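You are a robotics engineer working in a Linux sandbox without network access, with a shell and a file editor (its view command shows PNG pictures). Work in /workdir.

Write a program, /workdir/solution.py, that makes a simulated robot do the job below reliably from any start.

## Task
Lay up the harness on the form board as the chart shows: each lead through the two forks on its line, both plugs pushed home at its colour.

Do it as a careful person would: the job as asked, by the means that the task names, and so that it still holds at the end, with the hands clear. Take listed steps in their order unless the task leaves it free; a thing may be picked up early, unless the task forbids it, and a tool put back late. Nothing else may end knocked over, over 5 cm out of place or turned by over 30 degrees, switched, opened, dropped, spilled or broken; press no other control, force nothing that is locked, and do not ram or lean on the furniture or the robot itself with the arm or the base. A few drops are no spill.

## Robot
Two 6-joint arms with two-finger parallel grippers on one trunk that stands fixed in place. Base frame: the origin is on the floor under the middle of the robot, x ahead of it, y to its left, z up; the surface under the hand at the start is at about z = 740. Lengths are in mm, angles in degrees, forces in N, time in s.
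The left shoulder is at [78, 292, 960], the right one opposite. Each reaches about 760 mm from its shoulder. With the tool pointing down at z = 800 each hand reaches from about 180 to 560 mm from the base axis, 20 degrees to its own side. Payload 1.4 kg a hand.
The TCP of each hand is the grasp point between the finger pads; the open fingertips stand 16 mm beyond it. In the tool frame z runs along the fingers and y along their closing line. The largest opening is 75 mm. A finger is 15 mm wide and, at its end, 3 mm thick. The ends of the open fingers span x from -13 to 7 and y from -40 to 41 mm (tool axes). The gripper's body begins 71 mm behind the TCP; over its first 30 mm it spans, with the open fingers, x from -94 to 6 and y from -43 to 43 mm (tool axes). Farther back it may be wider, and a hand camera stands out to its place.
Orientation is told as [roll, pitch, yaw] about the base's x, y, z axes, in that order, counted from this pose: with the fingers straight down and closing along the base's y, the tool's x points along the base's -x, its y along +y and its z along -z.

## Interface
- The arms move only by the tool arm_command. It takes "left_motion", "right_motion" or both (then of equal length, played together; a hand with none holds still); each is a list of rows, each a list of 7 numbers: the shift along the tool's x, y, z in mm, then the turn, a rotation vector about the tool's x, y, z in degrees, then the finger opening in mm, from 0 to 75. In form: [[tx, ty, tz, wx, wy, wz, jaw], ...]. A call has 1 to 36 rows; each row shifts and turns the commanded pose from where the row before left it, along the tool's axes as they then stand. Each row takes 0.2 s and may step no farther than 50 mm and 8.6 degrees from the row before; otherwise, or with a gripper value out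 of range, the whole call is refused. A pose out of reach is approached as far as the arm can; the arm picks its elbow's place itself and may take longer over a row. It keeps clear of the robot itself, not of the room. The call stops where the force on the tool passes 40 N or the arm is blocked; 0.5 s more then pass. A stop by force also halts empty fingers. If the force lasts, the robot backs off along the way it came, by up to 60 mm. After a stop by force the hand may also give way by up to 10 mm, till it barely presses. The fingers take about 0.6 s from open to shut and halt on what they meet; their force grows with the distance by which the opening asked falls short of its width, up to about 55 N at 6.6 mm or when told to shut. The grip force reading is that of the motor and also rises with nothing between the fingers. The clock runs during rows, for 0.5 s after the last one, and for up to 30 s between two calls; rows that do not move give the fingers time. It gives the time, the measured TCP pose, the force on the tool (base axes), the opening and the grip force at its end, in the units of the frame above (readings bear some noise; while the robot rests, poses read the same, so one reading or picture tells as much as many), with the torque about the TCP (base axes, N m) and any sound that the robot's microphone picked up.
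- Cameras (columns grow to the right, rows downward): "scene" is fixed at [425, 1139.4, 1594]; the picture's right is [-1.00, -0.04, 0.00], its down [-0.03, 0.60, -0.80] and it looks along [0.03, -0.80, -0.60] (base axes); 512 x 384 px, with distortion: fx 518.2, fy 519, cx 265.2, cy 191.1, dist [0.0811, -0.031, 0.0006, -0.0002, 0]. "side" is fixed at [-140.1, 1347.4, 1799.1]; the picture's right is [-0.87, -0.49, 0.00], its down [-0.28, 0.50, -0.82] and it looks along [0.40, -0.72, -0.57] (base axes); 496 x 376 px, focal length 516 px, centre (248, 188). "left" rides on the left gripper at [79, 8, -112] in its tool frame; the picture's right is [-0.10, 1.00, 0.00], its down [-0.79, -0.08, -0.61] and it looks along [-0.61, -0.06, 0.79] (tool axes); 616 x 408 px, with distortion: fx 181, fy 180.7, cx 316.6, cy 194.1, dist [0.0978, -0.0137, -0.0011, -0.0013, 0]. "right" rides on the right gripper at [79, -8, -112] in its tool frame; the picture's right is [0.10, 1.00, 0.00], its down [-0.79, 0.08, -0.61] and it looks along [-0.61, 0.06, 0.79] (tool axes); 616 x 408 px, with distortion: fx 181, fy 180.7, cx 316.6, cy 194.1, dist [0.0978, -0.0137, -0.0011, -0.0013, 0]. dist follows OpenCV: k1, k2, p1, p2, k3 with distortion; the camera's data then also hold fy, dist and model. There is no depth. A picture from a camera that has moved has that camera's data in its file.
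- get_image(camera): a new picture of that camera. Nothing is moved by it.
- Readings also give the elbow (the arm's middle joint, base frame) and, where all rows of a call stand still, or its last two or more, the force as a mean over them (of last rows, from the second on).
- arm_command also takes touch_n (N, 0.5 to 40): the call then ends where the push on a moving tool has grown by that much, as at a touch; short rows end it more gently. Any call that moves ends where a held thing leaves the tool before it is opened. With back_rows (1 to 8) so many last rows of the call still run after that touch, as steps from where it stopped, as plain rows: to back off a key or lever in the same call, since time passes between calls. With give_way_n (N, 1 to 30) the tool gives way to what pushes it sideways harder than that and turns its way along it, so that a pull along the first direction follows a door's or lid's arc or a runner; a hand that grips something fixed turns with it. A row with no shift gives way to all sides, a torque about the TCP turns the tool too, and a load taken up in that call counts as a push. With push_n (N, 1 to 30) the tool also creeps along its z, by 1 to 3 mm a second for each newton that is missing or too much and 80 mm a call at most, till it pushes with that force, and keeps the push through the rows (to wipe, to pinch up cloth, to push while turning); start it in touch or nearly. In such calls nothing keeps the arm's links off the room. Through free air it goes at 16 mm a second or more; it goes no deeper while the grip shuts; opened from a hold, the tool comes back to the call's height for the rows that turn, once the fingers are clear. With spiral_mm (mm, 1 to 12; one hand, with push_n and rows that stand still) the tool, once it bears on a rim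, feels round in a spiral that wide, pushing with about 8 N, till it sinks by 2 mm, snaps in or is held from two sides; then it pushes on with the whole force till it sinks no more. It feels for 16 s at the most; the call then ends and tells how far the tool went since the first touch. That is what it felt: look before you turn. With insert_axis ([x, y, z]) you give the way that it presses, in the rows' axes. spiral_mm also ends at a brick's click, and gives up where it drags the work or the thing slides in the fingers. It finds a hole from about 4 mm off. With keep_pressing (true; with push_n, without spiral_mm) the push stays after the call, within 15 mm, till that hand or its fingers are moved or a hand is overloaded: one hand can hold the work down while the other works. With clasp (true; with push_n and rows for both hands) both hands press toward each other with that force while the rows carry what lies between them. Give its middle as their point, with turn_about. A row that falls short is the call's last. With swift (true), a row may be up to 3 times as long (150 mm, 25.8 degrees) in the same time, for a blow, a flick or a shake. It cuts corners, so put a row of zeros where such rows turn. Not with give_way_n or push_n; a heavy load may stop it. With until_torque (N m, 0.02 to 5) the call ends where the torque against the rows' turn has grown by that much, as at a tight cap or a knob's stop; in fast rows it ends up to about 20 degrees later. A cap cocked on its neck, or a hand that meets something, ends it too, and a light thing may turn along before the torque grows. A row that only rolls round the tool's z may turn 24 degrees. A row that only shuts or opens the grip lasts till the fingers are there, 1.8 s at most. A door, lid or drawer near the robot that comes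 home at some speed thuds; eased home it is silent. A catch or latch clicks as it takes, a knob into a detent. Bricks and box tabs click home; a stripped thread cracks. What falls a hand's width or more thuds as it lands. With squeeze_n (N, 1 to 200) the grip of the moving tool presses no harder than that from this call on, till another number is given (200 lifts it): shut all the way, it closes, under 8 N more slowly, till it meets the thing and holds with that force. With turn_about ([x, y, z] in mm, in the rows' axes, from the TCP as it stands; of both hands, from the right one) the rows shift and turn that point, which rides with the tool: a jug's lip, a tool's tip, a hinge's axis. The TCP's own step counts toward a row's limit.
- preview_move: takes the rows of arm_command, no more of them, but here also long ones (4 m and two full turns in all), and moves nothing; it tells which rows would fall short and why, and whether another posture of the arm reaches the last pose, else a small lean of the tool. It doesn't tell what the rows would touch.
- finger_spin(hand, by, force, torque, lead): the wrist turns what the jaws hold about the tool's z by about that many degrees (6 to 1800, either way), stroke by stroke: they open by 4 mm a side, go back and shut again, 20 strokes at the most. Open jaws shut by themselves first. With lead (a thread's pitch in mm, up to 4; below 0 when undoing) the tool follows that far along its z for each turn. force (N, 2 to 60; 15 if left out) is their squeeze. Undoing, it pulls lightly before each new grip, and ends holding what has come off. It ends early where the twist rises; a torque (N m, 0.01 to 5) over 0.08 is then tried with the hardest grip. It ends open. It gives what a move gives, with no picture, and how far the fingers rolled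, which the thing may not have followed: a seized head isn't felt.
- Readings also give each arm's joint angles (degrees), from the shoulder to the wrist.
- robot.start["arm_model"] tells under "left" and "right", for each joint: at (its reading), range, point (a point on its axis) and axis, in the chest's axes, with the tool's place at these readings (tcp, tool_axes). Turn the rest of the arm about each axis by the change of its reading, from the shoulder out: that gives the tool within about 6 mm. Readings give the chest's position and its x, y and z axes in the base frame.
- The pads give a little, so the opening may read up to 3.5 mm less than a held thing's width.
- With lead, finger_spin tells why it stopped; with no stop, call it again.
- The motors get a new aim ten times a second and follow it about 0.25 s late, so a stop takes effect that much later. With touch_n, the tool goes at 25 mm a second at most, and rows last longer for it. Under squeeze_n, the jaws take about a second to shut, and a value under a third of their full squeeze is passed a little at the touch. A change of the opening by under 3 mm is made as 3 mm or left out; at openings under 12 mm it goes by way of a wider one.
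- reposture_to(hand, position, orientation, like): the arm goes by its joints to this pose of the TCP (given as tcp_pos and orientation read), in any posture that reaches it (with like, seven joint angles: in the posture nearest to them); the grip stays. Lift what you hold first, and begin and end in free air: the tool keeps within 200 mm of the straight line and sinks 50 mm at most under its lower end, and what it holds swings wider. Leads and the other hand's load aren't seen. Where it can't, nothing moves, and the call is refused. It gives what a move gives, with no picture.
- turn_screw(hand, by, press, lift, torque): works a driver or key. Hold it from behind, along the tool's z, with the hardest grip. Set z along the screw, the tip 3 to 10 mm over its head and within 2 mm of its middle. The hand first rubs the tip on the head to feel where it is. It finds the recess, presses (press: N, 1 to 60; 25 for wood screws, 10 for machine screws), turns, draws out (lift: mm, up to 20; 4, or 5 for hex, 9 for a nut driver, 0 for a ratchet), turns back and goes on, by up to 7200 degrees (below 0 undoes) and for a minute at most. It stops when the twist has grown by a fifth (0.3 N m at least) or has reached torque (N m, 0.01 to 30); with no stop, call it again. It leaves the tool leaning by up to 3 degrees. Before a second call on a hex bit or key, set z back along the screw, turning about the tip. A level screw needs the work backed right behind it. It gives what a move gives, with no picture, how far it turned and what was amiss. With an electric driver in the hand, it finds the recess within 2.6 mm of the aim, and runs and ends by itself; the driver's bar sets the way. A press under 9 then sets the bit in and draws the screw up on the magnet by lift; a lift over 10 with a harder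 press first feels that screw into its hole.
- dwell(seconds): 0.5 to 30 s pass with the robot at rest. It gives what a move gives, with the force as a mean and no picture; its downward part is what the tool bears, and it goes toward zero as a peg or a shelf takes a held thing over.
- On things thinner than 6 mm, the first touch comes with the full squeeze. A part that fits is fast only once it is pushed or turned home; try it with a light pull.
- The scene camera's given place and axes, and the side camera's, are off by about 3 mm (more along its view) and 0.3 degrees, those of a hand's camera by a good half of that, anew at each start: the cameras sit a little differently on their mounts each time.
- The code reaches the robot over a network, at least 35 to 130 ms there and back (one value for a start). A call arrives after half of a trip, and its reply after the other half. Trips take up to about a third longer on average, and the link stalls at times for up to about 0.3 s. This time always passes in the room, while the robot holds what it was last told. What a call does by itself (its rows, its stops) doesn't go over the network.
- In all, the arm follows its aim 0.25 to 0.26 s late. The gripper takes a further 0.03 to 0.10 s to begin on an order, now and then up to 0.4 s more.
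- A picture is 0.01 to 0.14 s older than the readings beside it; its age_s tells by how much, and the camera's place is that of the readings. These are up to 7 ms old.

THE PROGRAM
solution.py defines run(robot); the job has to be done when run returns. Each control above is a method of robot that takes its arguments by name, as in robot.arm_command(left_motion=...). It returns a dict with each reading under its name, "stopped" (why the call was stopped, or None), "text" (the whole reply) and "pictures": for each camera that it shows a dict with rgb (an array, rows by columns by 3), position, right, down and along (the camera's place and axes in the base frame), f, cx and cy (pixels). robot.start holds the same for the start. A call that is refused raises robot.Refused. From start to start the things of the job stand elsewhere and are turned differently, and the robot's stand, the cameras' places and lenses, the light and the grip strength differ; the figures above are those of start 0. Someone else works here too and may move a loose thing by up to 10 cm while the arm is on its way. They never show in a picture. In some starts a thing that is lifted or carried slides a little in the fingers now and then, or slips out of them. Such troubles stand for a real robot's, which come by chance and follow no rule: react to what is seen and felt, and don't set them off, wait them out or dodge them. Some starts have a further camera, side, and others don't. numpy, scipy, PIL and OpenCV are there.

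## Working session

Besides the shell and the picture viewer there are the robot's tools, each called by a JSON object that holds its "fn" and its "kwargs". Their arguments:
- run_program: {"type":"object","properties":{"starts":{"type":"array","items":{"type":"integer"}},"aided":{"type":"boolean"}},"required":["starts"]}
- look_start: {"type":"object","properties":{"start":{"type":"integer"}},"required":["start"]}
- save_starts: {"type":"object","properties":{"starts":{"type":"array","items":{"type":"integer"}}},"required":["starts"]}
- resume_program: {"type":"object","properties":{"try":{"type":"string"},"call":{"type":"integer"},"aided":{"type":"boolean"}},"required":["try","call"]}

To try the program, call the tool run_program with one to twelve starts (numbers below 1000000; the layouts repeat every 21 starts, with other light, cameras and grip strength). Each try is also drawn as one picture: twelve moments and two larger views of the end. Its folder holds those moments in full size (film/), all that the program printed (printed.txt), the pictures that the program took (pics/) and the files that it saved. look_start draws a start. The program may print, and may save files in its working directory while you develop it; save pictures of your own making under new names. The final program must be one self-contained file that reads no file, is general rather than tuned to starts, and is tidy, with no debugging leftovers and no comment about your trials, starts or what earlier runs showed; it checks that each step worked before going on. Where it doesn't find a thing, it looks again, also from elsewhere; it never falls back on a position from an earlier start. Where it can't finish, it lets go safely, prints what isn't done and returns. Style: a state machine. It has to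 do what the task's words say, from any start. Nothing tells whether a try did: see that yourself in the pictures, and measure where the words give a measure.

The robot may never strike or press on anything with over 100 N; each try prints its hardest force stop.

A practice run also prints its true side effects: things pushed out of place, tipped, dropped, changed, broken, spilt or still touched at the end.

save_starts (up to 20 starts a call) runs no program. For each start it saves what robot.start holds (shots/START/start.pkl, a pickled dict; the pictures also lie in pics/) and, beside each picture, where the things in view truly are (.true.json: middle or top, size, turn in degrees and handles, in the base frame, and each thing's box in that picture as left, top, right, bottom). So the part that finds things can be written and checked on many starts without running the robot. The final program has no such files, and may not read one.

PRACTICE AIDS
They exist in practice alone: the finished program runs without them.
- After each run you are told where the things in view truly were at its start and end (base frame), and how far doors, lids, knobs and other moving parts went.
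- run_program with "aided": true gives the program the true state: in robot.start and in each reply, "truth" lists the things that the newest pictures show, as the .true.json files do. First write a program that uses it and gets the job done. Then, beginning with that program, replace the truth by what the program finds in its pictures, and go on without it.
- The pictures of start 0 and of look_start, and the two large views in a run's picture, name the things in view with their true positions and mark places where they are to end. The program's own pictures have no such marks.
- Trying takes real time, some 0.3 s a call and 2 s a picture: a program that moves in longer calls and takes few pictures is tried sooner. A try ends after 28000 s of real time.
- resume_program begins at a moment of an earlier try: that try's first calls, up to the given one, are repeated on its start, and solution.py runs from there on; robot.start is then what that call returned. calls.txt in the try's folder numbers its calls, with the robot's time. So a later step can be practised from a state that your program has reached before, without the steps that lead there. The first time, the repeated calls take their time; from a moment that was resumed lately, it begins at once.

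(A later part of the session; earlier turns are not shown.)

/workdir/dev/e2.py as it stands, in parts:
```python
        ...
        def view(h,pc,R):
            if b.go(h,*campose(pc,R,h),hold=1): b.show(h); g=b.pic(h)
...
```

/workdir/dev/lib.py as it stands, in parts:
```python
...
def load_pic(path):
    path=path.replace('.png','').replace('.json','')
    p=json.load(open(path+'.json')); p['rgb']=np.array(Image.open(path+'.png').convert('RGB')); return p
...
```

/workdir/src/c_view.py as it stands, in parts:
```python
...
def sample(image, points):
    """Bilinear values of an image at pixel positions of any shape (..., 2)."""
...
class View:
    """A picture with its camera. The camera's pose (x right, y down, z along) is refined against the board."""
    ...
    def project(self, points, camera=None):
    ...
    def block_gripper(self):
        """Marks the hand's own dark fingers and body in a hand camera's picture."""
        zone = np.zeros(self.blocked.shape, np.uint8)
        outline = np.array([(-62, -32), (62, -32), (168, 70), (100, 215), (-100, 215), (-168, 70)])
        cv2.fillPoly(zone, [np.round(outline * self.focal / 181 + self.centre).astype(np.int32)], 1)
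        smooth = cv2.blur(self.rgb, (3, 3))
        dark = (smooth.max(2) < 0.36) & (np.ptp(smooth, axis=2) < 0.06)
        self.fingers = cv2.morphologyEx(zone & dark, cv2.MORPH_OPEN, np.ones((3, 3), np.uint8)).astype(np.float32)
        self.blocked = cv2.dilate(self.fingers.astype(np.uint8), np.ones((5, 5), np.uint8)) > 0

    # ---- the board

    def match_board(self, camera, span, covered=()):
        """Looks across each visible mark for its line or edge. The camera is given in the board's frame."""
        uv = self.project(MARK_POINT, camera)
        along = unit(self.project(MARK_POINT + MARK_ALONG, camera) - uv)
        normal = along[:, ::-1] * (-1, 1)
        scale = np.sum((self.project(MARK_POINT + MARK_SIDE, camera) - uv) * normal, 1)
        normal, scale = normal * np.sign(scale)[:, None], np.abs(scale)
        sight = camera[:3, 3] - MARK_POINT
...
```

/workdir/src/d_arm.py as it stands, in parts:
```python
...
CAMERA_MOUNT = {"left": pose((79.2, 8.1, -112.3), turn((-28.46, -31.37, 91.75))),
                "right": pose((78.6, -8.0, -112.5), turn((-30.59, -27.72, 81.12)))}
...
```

View /workdir/tmp/m.png

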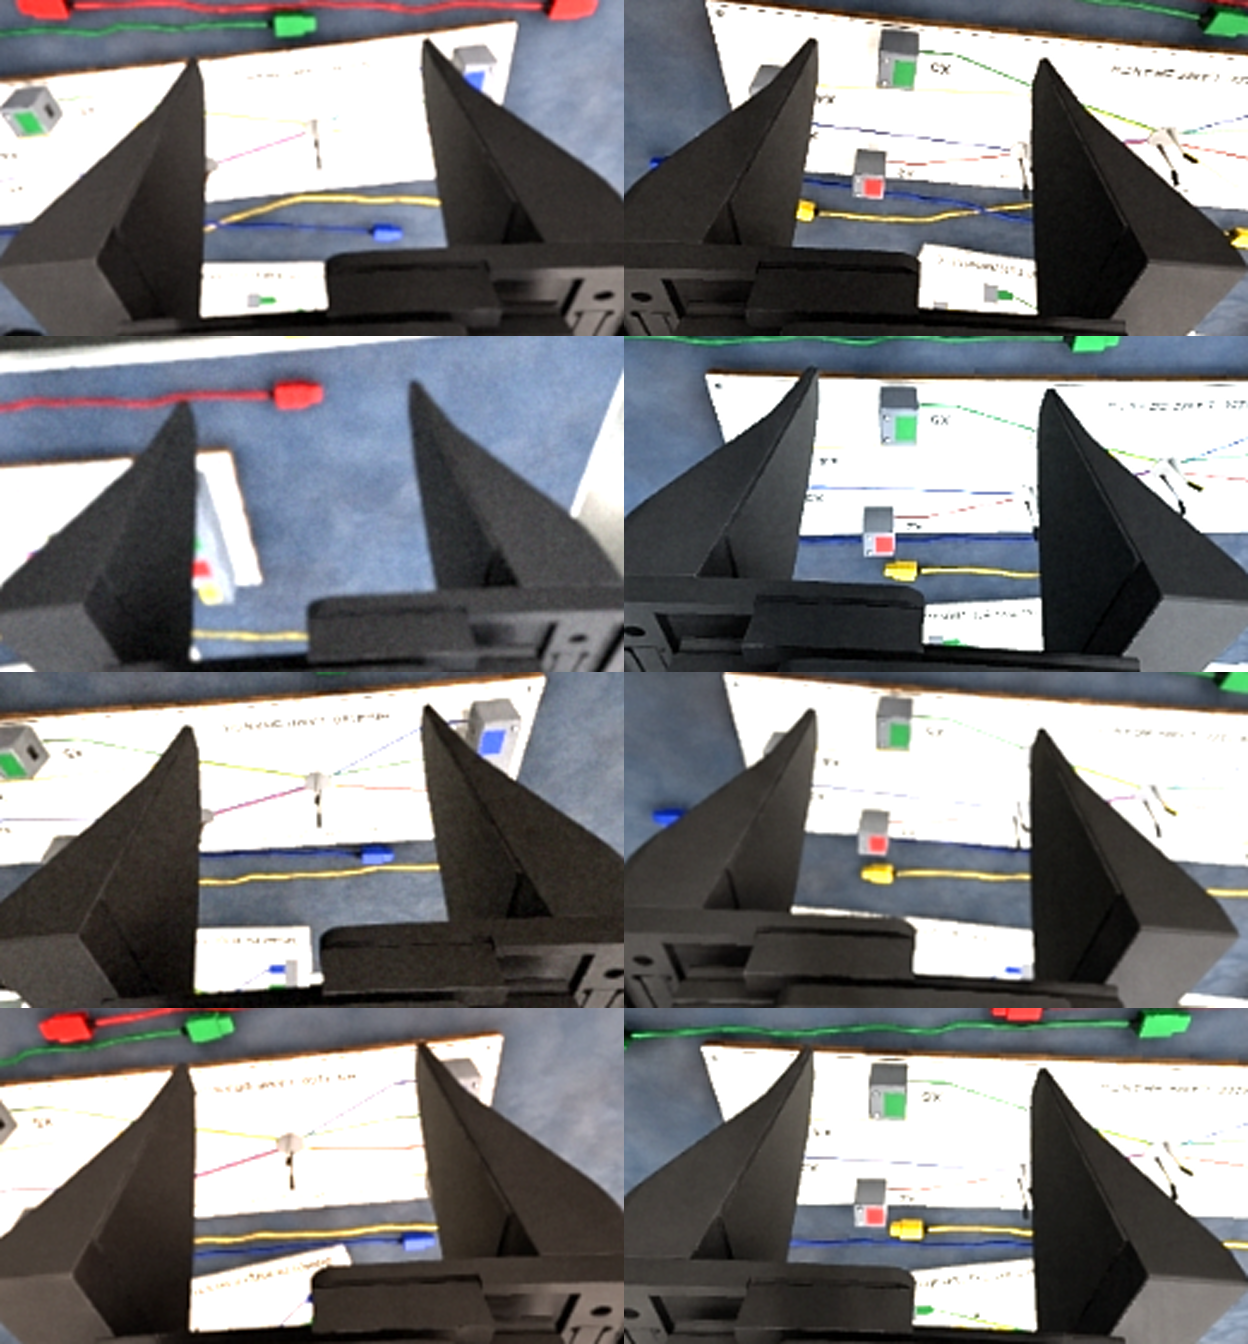

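```bash
cd /workdir && cat > tmp/a.py <<'E'
exec(open('dev/lib.py').read())
def tips(view,mount,opening):
    rays=[]
    for side in (-1,1):
        u,v=np.round(view.project([5.5,side*(opening/2+1.5),16],mount)).astype(int)
        patch=view.fingers[v-12:v+22,u-16:u+17]
        width=patch.sum(1)
        if width[:2].any() or width[-1]<8: return None
        top=len(width)-np.argmax(width[::-1]<4)
        rows=patch[top:top+5]
        if len(rows)<5 or rows.sum()>45: return None
        rays.append([u-16+np.sum(rows*np.arange(33))/rows.sum(),v-12+top+ (30-rows.sum())/10])
    cam=view.camera; view.camera=mount; r=view.rays(rays); view.camera=cam
    M=np.c_[-r[0],r[1]]; d=np.linalg.lstsq(M,(opening+1.5)*Y,rcond=None)[0]
    return mount[:3,3]+(d[0]*r[0]+d[1]*r[1])/2
A={'left':[],'right':[]}
for i in range(20):
  out=f'{i:2d}'
  for s in ('left','right'):
    fs=[f'shots/{i}/pics/000_{s}']+[f for d in (16,18) for f in sorted(glob.glob(f'runs/0{d}_start{i}/pics/00[1-6]_{s}.png'))[:2]][1:3]
    for k,f in enumerate(fs):
        v=View(load_pic(f)); v.block_gripper(); t=tips(v,CAMERA_MOUNT[s],75); out+=f' {s[0]} {None if t is None else t.round(1)}'
        if k==0 and t is not None: A[s].append(t)
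  print(out)
for s in A: print(np.mean(A[s],0),np.std(A[s],0))
E
python3 tmp/a.py; grep -h shut runs/01[68]_start*/trace.txt /dev/null | head -0; for d in 016_start0 016_start3 016_start9 016_start14 018_start1 018_start9 018_start10 018_start12; do echo $d; grep 'shut g\|shut rA' runs/$d/trace.txt | awk '!s[$3]++' | cut -c1-90; done
```

```text
 0 l [6.9 2.2 8.5] l None r [ 6.6 -0.7  9.3] r [ 6.6 -0.7  9.3] r None
 1 l [ 5.5 -1.4  8.1] r [10.5  0.2  8.7] r None
 2 l None r None
 3 l [ 7.6 -0.8 11.7] l None l [ 7.6 -0.8 11.7] r None
 4 l [ 6.3 -0.4 12.8] r None
 5 l None r None
 6 l None r None
 7 l [8.2 2.1 8.5] r [ 7.9 -0.3  7.8]
 8 l [6.4 0.3 6.7] r [ 3.3  1.1 15.1]
 9 l [10.5  1.9  6.1] l None l [10.7  1.9  5.9] r [ 6.2 -1.2 10.4]
10 l [ 1.5  5.8 27.8] l None r None
11 l [13.   1.7  7.3] r None
12 l [ 8.2  1.9 11.7] r None r None
13 l [8.1 2.1 5.9] r None
14 l [ 7.1 -2.   9.7] l None r [8.9 0.9 7.9] r [10.2  0.4  6.9] r None
15 l [ 8.9  0.6 10.3] l None r [ 9.6 -0.   6.5]
16 l None r None
17 l [ 8.4  0.8 10.1] r [ 6.2 -0.5 13.3]
18 l None r None
19 l [10.   1.8  3.7] r [ 5.1 -0.1  8.8]
[7.78 1.11 9.92] [2.47 1.82 5.35]
[ 7.15 -0.06  9.76] [2.15 0.69 2.62]
016_start0
125 shut gB (158, 175) 0.75 boot [ 0.9 -0.  11.1] [-4.1 -0.  -0.2] w 6.8 err [-0.2  0.6  0
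138 shut gA (184, 215) 0.66 boot [8.4 1.9 9.7] [-0.4 -0.1  0.5] w 4.3 err [-0.9 -0.4 -0.5]
016_start3
30 shut rA (135, 167) 0.91 boot [ 6.4 -1.5 13.6] [21.5  2.   1.4] w 5.4 err [ 1.2 -1.1 -0.
196 shut gB (157, 230) 0.79 boot [3.4 0.8 9.8] [ 4.1  0.  -1.4] w 6.5 err [-0.3  1.8 -0.9]
210 shut gA (178, 216) 0.82 boot [ 9.7 -1.5 13.3] [14.7  1.2  0.1] w 2.4 err [-0.3 -1.2 -1
016_start9
132 shut gB (142, 201) 0.74 boot [ 0.1 -0.8 10.7] [ 0.4 -0.8 -0.8] w 7.0 err [-0.   1.1 -0
142 shut gA (174, 214) 0.74 boot [5.5 0.8 7.5] [-0.9 -1.2 -1.3] w 7.0 err [-1.4  0.2 -0.5]
016_start14
30 shut rA (191, 255) 0.68 boot [ 2.5 -2.3 10.7] [ 5.6 -0.2 -1.7] w 6.8 err [ 0.8 -0.9 -0.
145 shut gB (130, 217) 0.70 boot [3.5 1.9 7.8] [0.1 0.3 1.2] w 6.5 err [ 1.6  2.3 -0.9] y0
156 shut gA (189, 209) 0.74 boot [ 5.3 -2.8 11. ] [-0.6 -0.7 -1.9] w 5.3 err [-0.7 -0.6 -1
018_start1
14 shut gB (130, 214) 0.74 boot [ 4.6 -0.2  7.4] [-5.1  0.   4.5] w 6.5 err [ 0.9  2.4 -0.
018_start9
15 shut gA (192, 237) 0.64 boot [5.9 1.  7.3] [-0.8 -1.4  1.3] w 6.7 err [-1.3 -0.7 -0.6] 
018_start10
14 shut rA (158, 204) 0.74 boot [ 5.3 -0.5  7. ] [ 5.7 -0.6 -0.1] w 6.7 err [ 0.2 -0.6  0.
018_start12
14 shut gB (139, 204) 0.76 boot [-0.4 -1.   9.4] [-0.2 -1.   1.2] w 7.1 err [-0.2  1.5 -0.
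```

```bash
cd /workdir && python3 - <<'E'
s=open('src/c_view.py').read()
s=s.replace('''    # ---- the board
''','''    def fingertips(self, mount, opening):
        """The point between the open fingers' tips (tool frame), or None unless both show against a bright ground."""
        pixels, zoom = [], 4
        for side in (-1, 1):
            corner = np.round(self.project([5.5, side * (opening / 2 + 1.5), 16], mount)) - (16, 12)
            grid = corner + np.stack(np.meshgrid(np.arange(32 * zoom), np.arange(30 * zoom)), -1) / zoom
            patch = sample(self.rgb, grid).max(2)
            ground, dark = np.median(patch[:12 * zoom]), np.percentile(patch[-4 * zoom:], 8)
            finger = patch < (ground + dark) / 2
            widths = finger.sum(1) / zoom
            top = len(widths) - np.argmax(widths[::-1] < 4)
            tip = finger[top:top + 4 * zoom]
            if ground < 0.7 or len(tip) < 4 * zoom or tip.sum(1).max() > 9 * zoom or np.ptp(np.nonzero(tip)[1]) > 10 * zoom:
                return None
            pixels.append(grid[top:top + 4 * zoom][tip].mean(0))
        rays = self.rays(pixels) @ self.camera[:3, :3] @ mount[:3, :3].T
        lengths = np.linalg.lstsq(np.c_[-rays[0], rays[1]], (opening + 1.5) * Y, rcond=None)[0]
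        return mount[:3, 3] + lengths @ rays / 2

    # ---- the board
''')
open('src/c_view.py','w').write(s)
E
cat > tmp/a.py <<'E'
exec(open('dev/lib.py').read())
A={'left':[],'right':[]}
for i in range(20):
  out=f'{i:2d}'
  for s in ('left','right'):
    fs=[f'shots/{i}/pics/000_{s}']+[f for d in (16,18) for f in sorted(glob.glob(f'runs/0{d}_start{i}/pics/00[1-6]_{s}.png'))[:2]][:3]
    for k,f in enumerate(fs):
        v=View(load_pic(f)); t=v.fingertips(CAMERA_MOUNT[s],75); out+=f' {s[0]} {None if t is None else t.round(1)}'
        if k==0 and t is not None: A[s].append(t)
  print(out)
for s in A: print(np.mean(A[s],0),np.std(A[s],0))
E
python3 tmp/a.py
```

```text
 0 l None l None l None r [ 5.3 -0.5  9.8] r [ 5.3 -0.5  9.8] r [ 5.3 -0.5  9.8] r None
 1 l None r None r None r None
 2 l None r None
 3 l None l None l None l None r None r None
 4 l None r None
 5 l None r None
 6 l None r None
 7 l None r None
 8 l None r None
 9 l None l None l None l None r [ 5.2 -1.  11. ] r [ 5.2 -1.  11. ]
10 l None l None l None r None
11 l None r None
12 l None r None r None r None
13 l None r None
14 l None l None l None r None r None r None r None
15 l None l None l None r None
16 l None r None
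17 l None r None
18 l None r None
19 l None r None
nan nan
[ 5.29 -0.75 10.41] [0.05 0.27 0.59]
numpy/_core/fromnumeric.py:3860: RuntimeWarning: Mean of empty slice.
  return _methods._mean(a, axis=axis, dtype=dtype,
numpy/_core/_methods.py:144: RuntimeWarning: invalid value encountered in scalar divide
  ret = ret.dtype.type(ret / rcount)
numpy/_core/_methods.py:222: RuntimeWarning: Degrees of freedom <= 0 for slice
  ret = _var(a, axis=axis, dtype=dtype, out=out, ddof=ddof,
numpy/_core/_methods.py:180: RuntimeWarning: invalid value encountered in divide
  arrmean = um.true_divide(arrmean, div, out=arrmean,
numpy/_core/_methods.py:214: RuntimeWarning: invalid value encountered in scalar divide
  ret = ret.dtype.type(ret / rcount)
```

```bash
cd /workdir; ls; wc -l src/*.py dev/*.py; cat dev/mk.sh
```

```text
__pycache__
dev
pics
runs
shots
solution.py
src
start0
tmp
   129 src/a_geom.py
    60 src/b_board.py
   272 src/c_view.py
   243 src/d_arm.py
    91 src/e_plan.py
    83 src/f_find.py
   165 src/g_end.py
    18 dev/an1.py
    19 dev/an2.py
    24 dev/avg.py
   128 dev/ba.py
    31 dev/ba2.py
    73 dev/common.py
    10 dev/e10.py
    60 dev/e11.py
    30 dev/e12.py
    41 dev/e13.py
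    24 dev/e14.py
    46 dev/e2.py
    40 dev/e3.py
    30 dev/e4.py
    16 dev/e5.py
    23 dev/e6.py
    24 dev/e7.py
    17 dev/e8.py
    36 dev/e9.py
    41 dev/exp.py
    20 dev/grips.py
    72 dev/head.py
    14 dev/jl.py
    49 dev/kin.py
    20 dev/kin0.py
    23 dev/lib.py
    17 dev/mont.py
    39 dev/plugdim.py
    19 dev/pre.py
    14 dev/press.py
     5 dev/show.py
    16 dev/tr.py
    43 dev/trace.py
    28 dev/util.py
  2153 total
#!/bin/bash
cd /workdir; cat src/[a-z]*.py dev/trace.py "$@" > solution.py; python3 -m py_compile solution.py
```

```bash
cd /workdir; cat src/a_geom.py src/b_board.py
```

```text
import itertools

import cv2
import numpy as np
from scipy.spatial.transform import Rotation

# ---------------------------------------------------------------- poses (4 x 4, mm and degrees)

X, Y, Z = np.eye(3)
DOWN = np.diag([-1.0, 1.0, -1.0])


def turn(vector):
    """Rotation matrix of a rotation vector in degrees."""
    return cv2.Rodrigues(np.radians(np.asarray(vector, float)))[0]


def turn_of(matrix):
    return np.degrees(Rotation.from_matrix(matrix).as_rotvec())


def pose(position=(0, 0, 0), rotation=np.eye(3)):
    out = np.eye(4)
    out[:3, :3], out[:3, 3] = rotation, position
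    return out


def inv(t):
    return pose(-t[:3, :3].T @ t[:3, 3], t[:3, :3].T)


def apply(t, points):
    return np.asarray(points, float) @ t[:3, :3].T + t[:3, 3]


def shifted(t, shift):
    return pose(t[:3, 3] + shift, t[:3, :3])


def nudged(t, step):
    """The pose shifted by step[:3] and turned about its own origin by step[3:], in outer axes."""
    return pose(t[:3, 3] + step[:3], turn(step[3:]) @ t[:3, :3])


def step_between(a, b):
    """The step that nudges a to b."""
    return np.r_[b[:3, 3] - a[:3, 3], turn_of(b[:3, :3] @ a[:3, :3].T)]


def norm(v):
    return np.linalg.norm(v, axis=-1)


def unit(v):
    v = np.asarray(v, float)
    return v / np.maximum(norm(v), 1e-9)[..., None]


def ray_hits_boxes(origins, directions, boxes, reach=np.inf):
    """Whether each ray meets one of the axis-parallel boxes (n, 2, 3) within reach times its direction."""
    d = np.where(np.abs(directions) < 1e-9, 1e-9, directions)[:, None]
    o = np.broadcast_to(origins, directions.shape)[:, None]
    t0, t1 = (boxes[None, :, 0] - o) / d, (boxes[None, :, 1] - o) / d
    enter, leave = np.minimum(t0, t1).max(2), np.maximum(t0, t1).min(2)
    return ((leave > np.maximum(enter, 0)) & (enter < reach)).any(1)


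# ---------------------------------------------------------------- the arms' kinematics

JOINT_RANGE = np.array([[-148, 173], [-88, 118], [2, 175], [-88, 88], [2, 178], [-118, 118]], float)
SHOULDER_OUT, UPPER_ARM, FOREARM, WRIST = 20.0, 264.0, np.array([245.0, 0, 60.0]), 74.0
HAND = np.array([-44.0, 0, -166.3])
FOREARM_LENGTH = float(norm(FOREARM))
FOREARM_ANGLE = float(np.degrees(np.arctan2(FOREARM[2], FOREARM[0])))
FULL_STRETCH = UPPER_ARM + FOREARM_LENGTH


class Chain:
    """Forward and inverse kinematics of one arm."""

    def __init__(self, base, mirror):
        self.base, self.mirror = np.asarray(base, float), mirror

    def frames(self, q):
        """Points and axes of the six joints, and the tool's pose."""
        m = self.mirror
        axes = (m * Z, Y, Y, Y, -m * X, -m * Z)
        links = (SHOULDER_OUT * X, UPPER_ARM * Z, FOREARM, -WRIST * Z, 0 * Z, HAND)
        p, r, points, directions = self.base, np.eye(3), [], []
        for axis, angle, link in zip(axes, q - np.array([0, 0, 90, 90, 90, 0]), links):
            points.append(p)
            directions.append(r @ axis)
            r = r @ turn(axis * angle)
            p = p + r @ link
        return np.array(points), np.array(directions), pose(p, r @ DOWN)

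    def forward(self, q):
        return self.frames(q)[2]

    def jacobian(self, q, point=None):
        """Motion of a point on the tool (mm) and the tool's turn (degrees) for a degree of each joint."""
        points, axes, tool = self.frames(q)
        point = tool[:3, 3] if point is None else point
        return np.hstack([np.radians(np.cross(axes, point - points)), axes]).T

    def solve(self, tool):
        """Joint angles for a pose, and how far the wrist stands from the shoulder."""
        r = tool[:3, :3] @ DOWN
        wrist = tool[:3, 3] - r @ HAND - self.base
        heading = np.degrees(np.arctan2(wrist[1], wrist[0]))
        back = turn(-heading * Z)
        m = back @ r
        pitch, side, roll = np.degrees([np.arctan2(m[0, 2], m[2, 2]), -np.arcsin(np.clip(m[1, 2], -1, 1)),
                                        np.arctan2(m[1, 0], m[1, 1])])
        w = back @ wrist + turn(pitch * Y) @ (WRIST * Z) - SHOULDER_OUT * X
        stretch = np.hypot(w[0], w[2])
        cosine = (stretch ** 2 - UPPER_ARM ** 2 - FOREARM_LENGTH ** 2) / (2 * UPPER_ARM * FOREARM_LENGTH)
        bend = np.arccos(np.clip(cosine, -1, 1))
        lead = np.arctan2(FOREARM_LENGTH * np.sin(bend), UPPER_ARM + FOREARM_LENGTH * np.cos(bend))
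        q2, q3 = np.degrees(np.arctan2(w[0], w[2]) - lead), np.degrees(bend) + FOREARM_ANGLE
        return np.array([self.mirror * heading, q2, q3, pitch + 180 - q2 - q3,
                         90 - self.mirror * side, -self.mirror * roll]), stretch

    def margin(self, tool):
        """How well a pose lies in reach: the least travel that a joint, or the stretched arm, has to spare."""
        q, stretch = self.solve(tool)
        return min((FULL_STRETCH - stretch) / 2.5, np.min(q - JOINT_RANGE[:, 0]), np.min(JOINT_RANGE[:, 1] - q))


# ---------------------------------------------------------------- the form board and the plugs
# Board frame: origin in the middle of the board's top, y along it towards the socket strip.

COLOURS = ("red", "green", "blue", "yellow")
BOARD_HALF = np.array([104.8, 329.6])
BOARD_THICKNESS = 12.0
HOUSING_HEIGHT, HOUSING_DEPTH, HOUSING_HALF_WIDTH, STRIP_HALF_WIDTH = 38.0, 34.0, 20.0, 88.0
HOLE_HEIGHT, HOLE_HALF = 20.0, (7.3, 4.7)
FORKS = np.array([[0.0, 120.0], [40.0, -20.0], [-40.0, -20.0]])
# For each line: its socket in the strip, its second fork, its single socket, and its offset in the forks.
LINES = {"red": ((22, 269.8), 1, (78, -170.2), 5.0), "blue": ((-66, 269.8), 1, (28, -280.2), 1.6),
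         "yellow": ((66, 269.8), 2, (-26, -260.2), -1.7), "green": ((-22, 269.8), 2, (-78, -150.2), -5.3)}
HOUSINGS = np.array([[(-STRIP_HALF_WIDTH, 269.8, 0), (STRIP_HALF_WIDTH, 269.8 + HOUSING_DEPTH, HOUSING_HEIGHT)]]
                    + [[(x - HOUSING_HALF_WIDTH, y - HOUSING_DEPTH, 0), (x + HOUSING_HALF_WIDTH, y, HOUSING_HEIGHT)]
                       for _, _, (x, y), _ in LINES.values()])

# Plug frame: origin in the middle of the body, y towards the nose, z through the broad face.
BODY_HALF, NOSE_HALF = np.array([10.0, 14.0, 7.5]), np.array([7.0, 6.0, 4.5])
BOOT = np.array([0, -BODY_HALF[1] - 4, 0])
NOSE_TIP = np.array([0, BODY_HALF[1] + 2 * NOSE_HALF[1], 0])
NOSE_LENGTH = 2 * NOSE_HALF[1]
# From the middle of one plug's body to the other's.
LEAD_LENGTH = {"red": 486.0, "green": 466.0, "blue": 611.0, "yellow": 591.0}


def plug_boxes():
    nose = np.array([0, BODY_HALF[1] + NOSE_HALF[1], 0])
    return np.array([[-BODY_HALF, BODY_HALF], [nose - NOSE_HALF, nose + NOSE_HALF]])


def board_marks():
    """Points on the board's lines and edges: place, way along, way to the marked side, kind, colour."""
    marks = []

    def stroke(a, b, side, kind, colour, count, margin):
        a, b = np.asarray(a, float), np.asarray(b, float)
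        for t in np.linspace(margin, 1 - margin, count):
            marks.append((a + (b - a) * t, unit(b - a), side, kind, colour))

    def rectangle(middle, u, v, inward, kind, colour, counts, margin=0.2):
        for a, b, count in ((u, v, counts[0]), (-u, v, counts[0]), (v, u, counts[1]), (-v, u, counts[1])):
            stroke(middle + a - b, middle + a + b, -inward * unit(a), kind, colour, count, margin)

    rectangle(0 * Z, BOARD_HALF[0] * X, BOARD_HALF[1] * Y, 1, "rim", "white", (60, 24), 0.02)
    for colour, (a, fork, b, offset) in LINES.items():
        line = [a, (a[0], a[1] - 36), FORKS[0] + (offset, 0), FORKS[fork] + (0.9 * offset, 0), (b[0], b[1] + 36), b]
        for i, (count, margin) in enumerate(((4, 0.15), (10, 0.22), (10, 0.18), (12, 0.15), (4, 0.15))):
            stroke([*line[i], 0], [*line[i + 1], 0], X, "line", colour, count, margin)
        for (x, y), way in ((a, 1), (b, -1)):
            rectangle(np.array([x, y + 11.2 * way, HOUSING_HEIGHT + 0.3]), 13.05 * X, 9.1 * Y, 1, "label", colour, (5, 7))
            rectangle(np.array([x, y, HOLE_HEIGHT]), HOLE_HALF[0] * X, HOLE_HALF[1] * Z, -1, "hole", "grey", (3, 3))
    for fork, angle in itertools.product(FORKS, np.arange(16) * 22.5 + 11):
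        out = turn(angle * Z) @ X
        marks.append((np.r_[fork, 0.8] + 16 * out, np.cross(Z, out), out, "foot", "white"))
    return [np.array(column) for column in zip(*marks)]


MARK_POINT, MARK_ALONG, MARK_SIDE, MARK_KIND, MARK_COLOUR = board_marks()
```

```bash
cd /workdir; cat src/c_view.py
```

```text
# ---------------------------------------------------------------- pictures

def sample(image, points):
    """Bilinear values of an image at pixel positions of any shape (..., 2)."""
    flat = np.asarray(points, np.float32).reshape(-1, 2)
    count = len(flat)
    grid = np.resize(flat, (count // 1000 + 1, 1000, 2)) if count else np.zeros((1, 1, 2), np.float32)
    values = cv2.remap(image, grid, None, cv2.INTER_LINEAR, borderMode=cv2.BORDER_REPLICATE)
    return values.reshape(-1, *image.shape[2:])[:count].reshape(*np.shape(points)[:-1], *image.shape[2:])


def best_peaks(response, offsets, floor, spread):
    """For each row the strongest peak near offset 0: its offset, and whether there is one."""
    mid, before, after = response[:, 1:-1], response[:, :-2], response[:, 2:]
    worth = np.where((mid >= before) & (mid > after) & (mid > np.reshape(floor, (-1, 1))), mid, 0)
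    worth = worth * np.exp(-0.5 * (offsets[1:-1] / spread) ** 2)
    i, rows = worth.argmax(1), np.arange(len(worth))
    b, m, a = before[rows, i], mid[rows, i], after[rows, i]
    fine = 0.5 * (b - a) / np.minimum(b - 2 * m + a, -1e-9)
    return offsets[i + 1] + np.clip(fine, -1, 1) * (offsets[1] - offsets[0]), worth[rows, i] > 0


def robust_step(residuals, state, centre, weights, scale):
    """One Gauss-Newton step on residuals(state), drawn towards centre; gives the new state and its covariance."""
    r = residuals(state)
    jac = np.stack([(residuals(state + 0.01 * e) - r) / 0.01 for e in np.eye(len(state))], 1)
    w = 4 / (1 + (r / scale) ** 2) ** 2
    covariance = np.linalg.inv(jac.T @ (jac * w[:, None]) + np.diag(weights))
    return state - covariance @ (jac.T @ (w * r) + weights * (state - centre)), covariance


class View:
    """A picture with its camera. The camera's pose (x right, y down, z along) is refined against the board."""

    def __init__(self, picture, white=None):
        u, _, vt = np.linalg.svd(np.array([picture["right"], picture["down"], picture["along"]], float).T)
        self.camera = pose(picture["position"], u @ vt)
        self.focal = np.array([picture["f"], picture.get("fy", picture["f"])], float)
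        self.centre = np.array([picture["cx"], picture["cy"]], float)
        self.dist = np.asarray(picture.get("dist", np.zeros(5)), float)
        rgb = np.asarray(picture["rgb"], np.float32)
        self.size = np.array(rgb.shape[1::-1])
        if white is None:
            least = rgb.min(2)
            white = np.median(rgb[least >= np.percentile(least, 97)], 0)
        self.white = white
        self.raw, self.rgb = rgb, rgb / np.asarray(white, np.float32)
        r, g, b = self.rgb.transpose(2, 0, 1)
        self.maps = {"red": np.maximum(0, r - g - 0.25 * np.maximum(g - b, 0)) / 0.6,
                     "green": np.maximum(0, g - r - 0.4 * np.maximum(b - g, 0)) / 0.35,
                     "blue": np.maximum(0, b - g - 0.08) / 0.4,
                     "yellow": np.maximum(0, np.minimum(r, g) - b) / 0.65,
                     "white": self.rgb.min(2), "grey": self.rgb.mean(2)}
        self.blocked, self.fingers = np.zeros(rgb.shape[:2], bool), np.zeros(rgb.shape[:2], np.float32)
        self.purities = {}

    def purity(self, colour):
        """From 0 to 1, how surely each pixel has a lead's colour, be it lit or shaded."""
        if colour not in self.purities:
            r, g, b = self.rgb.transpose(2, 0, 1)
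            lead, low, high = {"red": (r - np.maximum(g, b) - 2 * np.maximum(g - b - 0.05, 0), 0.2, 0.45),
                               "green": (g - np.maximum(r, b), 0.1, 0.3),
                               "blue": (b - np.maximum(r, g), 0.27, 0.42),
                               "yellow": (np.minimum(r, g) - b - np.abs(r - 1.1 * g), 0.15, 0.4)}[colour]
            self.purities[colour] = np.clip((lead / (self.rgb.max(2) + 0.06) - low) / (high - low), 0, 1)
        return self.purities[colour]

    def project(self, points, camera=None):
        camera = self.camera if camera is None else camera
        q = (np.asarray(points, float) - camera[:3, 3]) @ camera[:3, :3]
        depth = np.maximum(q[..., 2], 1e-3)
        x, y = np.clip(q[..., 0] / depth, -3, 3), np.clip(q[..., 1] / depth, -3, 3)
        k1, k2, p1, p2, k3 = self.dist
        r2 = x * x + y * y
        radial = 1 + r2 * (k1 + r2 * (k2 + r2 * k3))
        uv = np.stack([x * radial + 2 * p1 * x * y + p2 * (r2 + 2 * x * x),
                       y * radial + p1 * (r2 + 2 * y * y) + 2 * p2 * x * y], -1) * self.focal + self.centre
        corner = np.sum((self.size / 2 / self.focal) ** 2)
        return np.where(((q[..., 2] < 5) | (r2 > 1.2 * corner))[..., None], -1e3, uv)

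    def rays(self, pixels):
        matrix = np.array([[self.focal[0], 0, self.centre[0]], [0, self.focal[1], self.centre[1]], [0, 0, 1]])
        xy = cv2.undistortPoints(np.asarray(pixels, float).reshape(-1, 1, 2), matrix, self.dist)[:, 0]
        return np.c_[xy, np.ones(len(xy))] @ self.camera[:3, :3].T

    def open_at(self, pixels, border=3):
        """Whether pixels lie in the picture and clear of the robot."""
        inside = np.all((pixels > border) & (pixels < self.size - 1 - border), -1)
        u, v = np.moveaxis(np.clip(np.round(pixels), 0, self.size - 1).astype(int), -1, 0)
        return inside & ~self.blocked[v, u]

    def block_gripper(self):
        """Marks the hand's own dark fingers and body in a hand camera's picture."""
        zone = np.zeros(self.blocked.shape, np.uint8)
        outline = np.array([(-62, -32), (62, -32), (168, 70), (100, 215), (-100, 215), (-168, 70)])
        cv2.fillPoly(zone, [np.round(outline * self.focal / 181 + self.centre).astype(np.int32)], 1)
        smooth = cv2.blur(self.rgb, (3, 3))
        dark = (smooth.max(2) < 0.36) & (np.ptp(smooth, axis=2) < 0.06)
        self.fingers = cv2.morphologyEx(zone & dark, cv2.MORPH_OPEN, np.ones((3, 3), np.uint8)).astype(np.float32)
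        self.blocked = cv2.dilate(self.fingers.astype(np.uint8), np.ones((5, 5), np.uint8)) > 0

    def fingertips(self, mount, opening):
        """The point between the open fingers' tips (tool frame), or None unless both show against a bright ground."""
        pixels, zoom = [], 4
        for side in (-1, 1):
            corner = np.round(self.project([5.5, side * (opening / 2 + 1.5), 16], mount)) - (16, 12)
            grid = corner + np.stack(np.meshgrid(np.arange(32 * zoom), np.arange(30 * zoom)), -1) / zoom
            patch = sample(self.rgb, grid).max(2)
            ground, dark = np.median(patch[:12 * zoom]), np.percentile(patch[-4 * zoom:], 8)
            finger = patch < (ground + dark) / 2
            widths = finger.sum(1) / zoom
            top = len(widths) - np.argmax(widths[::-1] < 4)
            tip = finger[top:top + 4 * zoom]
            if ground < 0.7 or len(tip) < 4 * zoom or tip.sum(1).max() > 9 * zoom or np.ptp(np.nonzero(tip)[1]) > 10 * zoom:
                return None
            pixels.append(grid[top:top + 4 * zoom][tip].mean(0))
        rays = self.rays(pixels) @ self.camera[:3, :3] @ mount[:3, :3].T
        lengths = np.linalg.lstsq(np.c_[-rays[0], rays[1]], (opening + 1.5) * Y, rcond=None)[0]
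        return mount[:3, 3] + lengths @ rays / 2

    # ---- the board

    def match_board(self, camera, span, covered=()):
        """Looks across each visible mark for its line or edge. The camera is given in the board's frame."""
        uv = self.project(MARK_POINT, camera)
        along = unit(self.project(MARK_POINT + MARK_ALONG, camera) - uv)
        normal = along[:, ::-1] * (-1, 1)
        scale = np.sum((self.project(MARK_POINT + MARK_SIDE, camera) - uv) * normal, 1)
        normal, scale = normal * np.sign(scale)[:, None], np.abs(scale)
        sight = camera[:3, 3] - MARK_POINT
        use = self.open_at(uv) & (scale > 0.12) & (scale < 20)
        use &= ~ray_hits_boxes(MARK_POINT, sight, HOUSINGS + [[1.0], [-1.0]], 1)
        use &= ~((MARK_KIND == "hole") & ((sight[:, 1] * MARK_POINT[:, 1] > 0) | (scale < 0.7)))
        use &= ~((MARK_KIND == "foot") & (scale < 0.6))
        use &= ~(np.isin(MARK_COLOUR, covered) & (MARK_KIND == "line"))
        index = np.flatnonzero(use)
        offsets = np.arange(-span - 4, span + 4.01, 0.5)
        points = uv[index, None] + offsets[:, None] * normal[index, None]
        profiles = np.zeros(points.shape[:2], np.float32)
        for colour in set(MARK_COLOUR[index]):
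            rows = MARK_COLOUR[index] == colour
            profiles[rows] = sample(self.maps[colour], points[rows])
        is_line = MARK_KIND[index] == "line"
        inner = offsets[7:-7]
        sigma = np.where(is_line, np.clip(1.3 * scale[index], 0.75, 3), 1.0)[:, None, None]
        s = (offsets[None, None] - inner[None, :, None]) / sigma
        kernel = np.where(is_line[:, None, None], 0.2 * (1 - s * s), 0.5 * s) * np.exp(-0.5 * s * s) / sigma
        response = np.einsum("nij,nj->ni", kernel - kernel.mean(2, keepdims=True), profiles)
        floor = np.where(is_line, 0.05, np.where(np.isin(MARK_KIND[index], ("hole", "foot")), 0.1, 0.22))
        found, ok = best_peaks(response, inner, floor, 0.8 * span)
        return index[ok], (uv[index] + found[:, None] * normal[index])[ok], normal[index][ok], len(index)

    def coarse_turn(self, frame, mount, extent):
        """The turn of the camera's carrier that lays the board's coloured marks best on their colours."""
        coloured = np.isin(MARK_COLOUR, COLOURS)
        points = (MARK_POINT + 3 * MARK_SIDE * (MARK_KIND == "label")[:, None])[coloured]
        layer = np.array([COLOURS.index(c) for c in MARK_COLOUR[coloured]])
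        distance = np.stack([cv2.distanceTransform((self.maps[c] < 0.35).astype(np.uint8), cv2.DIST_L2, 3)
                             for c in COLOURS])
        best = np.zeros(3)
        for stride, count in ((2.0, int(np.ceil(extent / 2))), (1.0, 1)):
            near = np.exp(-0.5 * (np.minimum(distance, 99) / (2.5 * stride)) ** 2)
            scores = []
            for cell in itertools.product(range(-count, count + 1), repeat=3):
                angles = best + stride * np.array(cell)
                uv = self.project(points, nudged(frame, np.r_[0, 0, 0, angles]) @ mount)
                seen = self.open_at(uv, 0)
                u, v = np.round(uv[seen]).astype(int).T
                scores.append((near[layer[seen], v, u].sum() + 0.5 * np.sum(~seen) - 0.05 * angles @ angles, *angles))
            best = np.array(max(scores)[1:])
        return best

    def fit_board(self, frame, mount, spread, start=np.zeros(6), spans=(9, 7, 5, 3, 2.5, 2.5), covered=()):
        """Refines frame (in the board's frame), which carries the camera at mount.

        Gives the step found, its covariance, and the counts of marks that fit and that should show."""
        state, weights = np.array(start, float), 1 / np.asarray(spread, float) ** 2
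        covariance, fitting, shown = np.diag(1 / weights), 0, 0
        for span in spans:
            index, found, normal, shown = self.match_board(nudged(frame, state) @ mount, span, covered)
            if len(index) < 12:
                return state, covariance, 0, shown

            def residuals(x):
                return np.sum((self.project(MARK_POINT[index], nudged(frame, x) @ mount) - found) * normal, 1)

            for _ in range(3):
                state, covariance = robust_step(residuals, state, 0, weights, span / 2.5)
            fitting = int(np.sum(np.abs(residuals(state)) < 0.7))
        return state, covariance, fitting, shown

    # ---- plugs

    def plug_edges(self, plug, board):
        """Points (plug frame) on the plug's visible edges, their pixels, normals there, and which are creases.

        A normal points out of the outline, or across a crease towards the shaded face."""
        boxes, eye, up = plug_boxes(), apply(inv(plug), self.camera[:3, 3]), plug[2, :3]
        points, along, outward, crease = [], [], [], []
        for low, high in boxes:
            middle, half = (low + high) / 2, (high - low) / 2
            for k, si, sj in itertools.product(range(3), (-1, 1), (-1, 1)):
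                ni, nj, way = si * np.eye(3)[k - 1], sj * np.eye(3)[k - 2], np.eye(3)[k]
                edge = middle + (ni + nj) * half
                facings = np.array([ni, nj]) @ unit(eye - edge)
                inner = facings.min() > 0.2 and abs((ni - nj) @ up) > 0.5 and (ni + nj)[1] * middle[1] >= 0
                if inner or facings[0] * facings[1] < 0:
                    for t in np.linspace(1.5 - half[k], half[k] - 1.5, int(half[k] * 0.7) + 1):
                        points.append(edge + t * way - 0.25 * (ni + nj))
                        along.append(way)
                        outward.append((ni - nj) * np.sign((nj - ni) @ up) if inner else ni + nj)
                        crease.append(inner)
        points, along, outward, crease = map(np.array, (points, along, outward, crease))
        across = unit(np.cross(along, eye - points))
        across *= np.sign(np.sum(across * outward, 1))[:, None]
        solids = np.vstack([boxes, [[(-4.5, -BODY_HALF[1] - 14, -4.5), (4.5, -BODY_HALF[1], 4.5)]]])
        free = ~ray_hits_boxes(points + 1.5 * unit(eye - points), eye - points, solids)
        for gap in (0.8, 2.0):
            free &= crease | ~ray_hits_boxes(eye, points + gap * across - eye, solids)
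        on_board = apply(inv(board) @ plug, points)
        free &= ~ray_hits_boxes(on_board, apply(inv(board), self.camera[:3, 3]) - on_board, HOUSINGS + [[-1.5], [1.5]], 1)
        uv = self.project(apply(plug, points))
        normal = unit(self.project(apply(plug, points + along)) - uv)[:, ::-1] * (-1, 1)
        normal *= np.sign(np.sum((self.project(apply(plug, points + across)) - uv) * normal, 1))[:, None]
        free &= np.all((uv > 3) & (uv < self.size - 4), 1)
        for side in (-1.5, 1.5):
            free &= sample(self.fingers, uv + side * normal) < 0.5 + (side > 0)
        return points[free], uv[free], normal[free], crease[free]

    def match_plug(self, plug, board, colour, span):
        """Looks across the plug's outline for the edge of its colour, and across its creases for a step of shade."""
        points, uv, normal, crease = self.plug_edges(plug, board)
        offsets = np.arange(-span - 3, span + 3.01, 0.5)
        lines = uv[:, None] + offsets[:, None] * normal[:, None]
        pure = sample(self.purity(colour), lines)
        s = offsets[None] - offsets[5:-5, None]
        falling = (-0.5 * s * np.exp(-0.5 * s * s)).T
        shading = np.log(sample(self.rgb, lines).max(2) + 0.1) @ (-s * np.exp(-s * s)).T * (pure @ np.abs(falling) > 1.3)
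        response = np.where(crease[:, None], 3 * shading, pure @ falling)
        found, ok = best_peaks(response, offsets[5:-5], 0.35, 0.8 * span)
        edge = uv + found[:, None] * normal
        close = np.arange(-2.5, 2.51, 0.25)
        for _ in range(2):
            colours = sample(self.rgb, edge[:, None] + close[:, None] * normal[:, None])
            own, other = colours[:, :3].mean(1), colours[:, -3:].mean(1)
            share = np.einsum("nij,nj->ni", colours - other[:, None], own - other) / (norm(own - other)[:, None] ** 2 + 1e-6)
            edge += (np.clip((np.clip(share, -0.1, 1.1).mean(1) - 0.5) * 5.25, -1, 1) * ~crease)[:, None] * normal
        ok &= ~crease | (span < 5)
        return points[ok], edge[ok], normal[ok], ~crease[ok], np.sum(~crease)

    def fit_plug(self, board, colour, guess, spread, pivot=np.zeros(3), spans=(8, 6, 4, 3, 2, 2)):
        """Refines a plug's pose by its edges, within spread along and about its own axes through pivot.

        Gives the pose and the share of the outline that fits."""
        def moved(x):
            return guess @ nudged(pose(pivot), x[:6]) @ pose(-pivot)

        state, weights, share = np.zeros(7), 1 / np.r_[spread, 0.3] ** 2, 0.0
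        for span in spans:
            points, found, normal, outline, shown = self.match_plug(moved(state), board, colour, span)
            if np.sum(outline) < 8:
                return guess, 0.0

            def residuals(x):
                return np.sum((self.project(apply(moved(x), points)) - found) * normal, 1) + x[6] * outline

            for _ in range(3):
                state, _ = robust_step(residuals, state, 0, weights, span / 2.2)
            share = np.sum(np.abs(residuals(state)[outline]) < 0.8) / max(shown, 20)
        self.last = state, residuals(state), outline, found
        return moved(state), share
```

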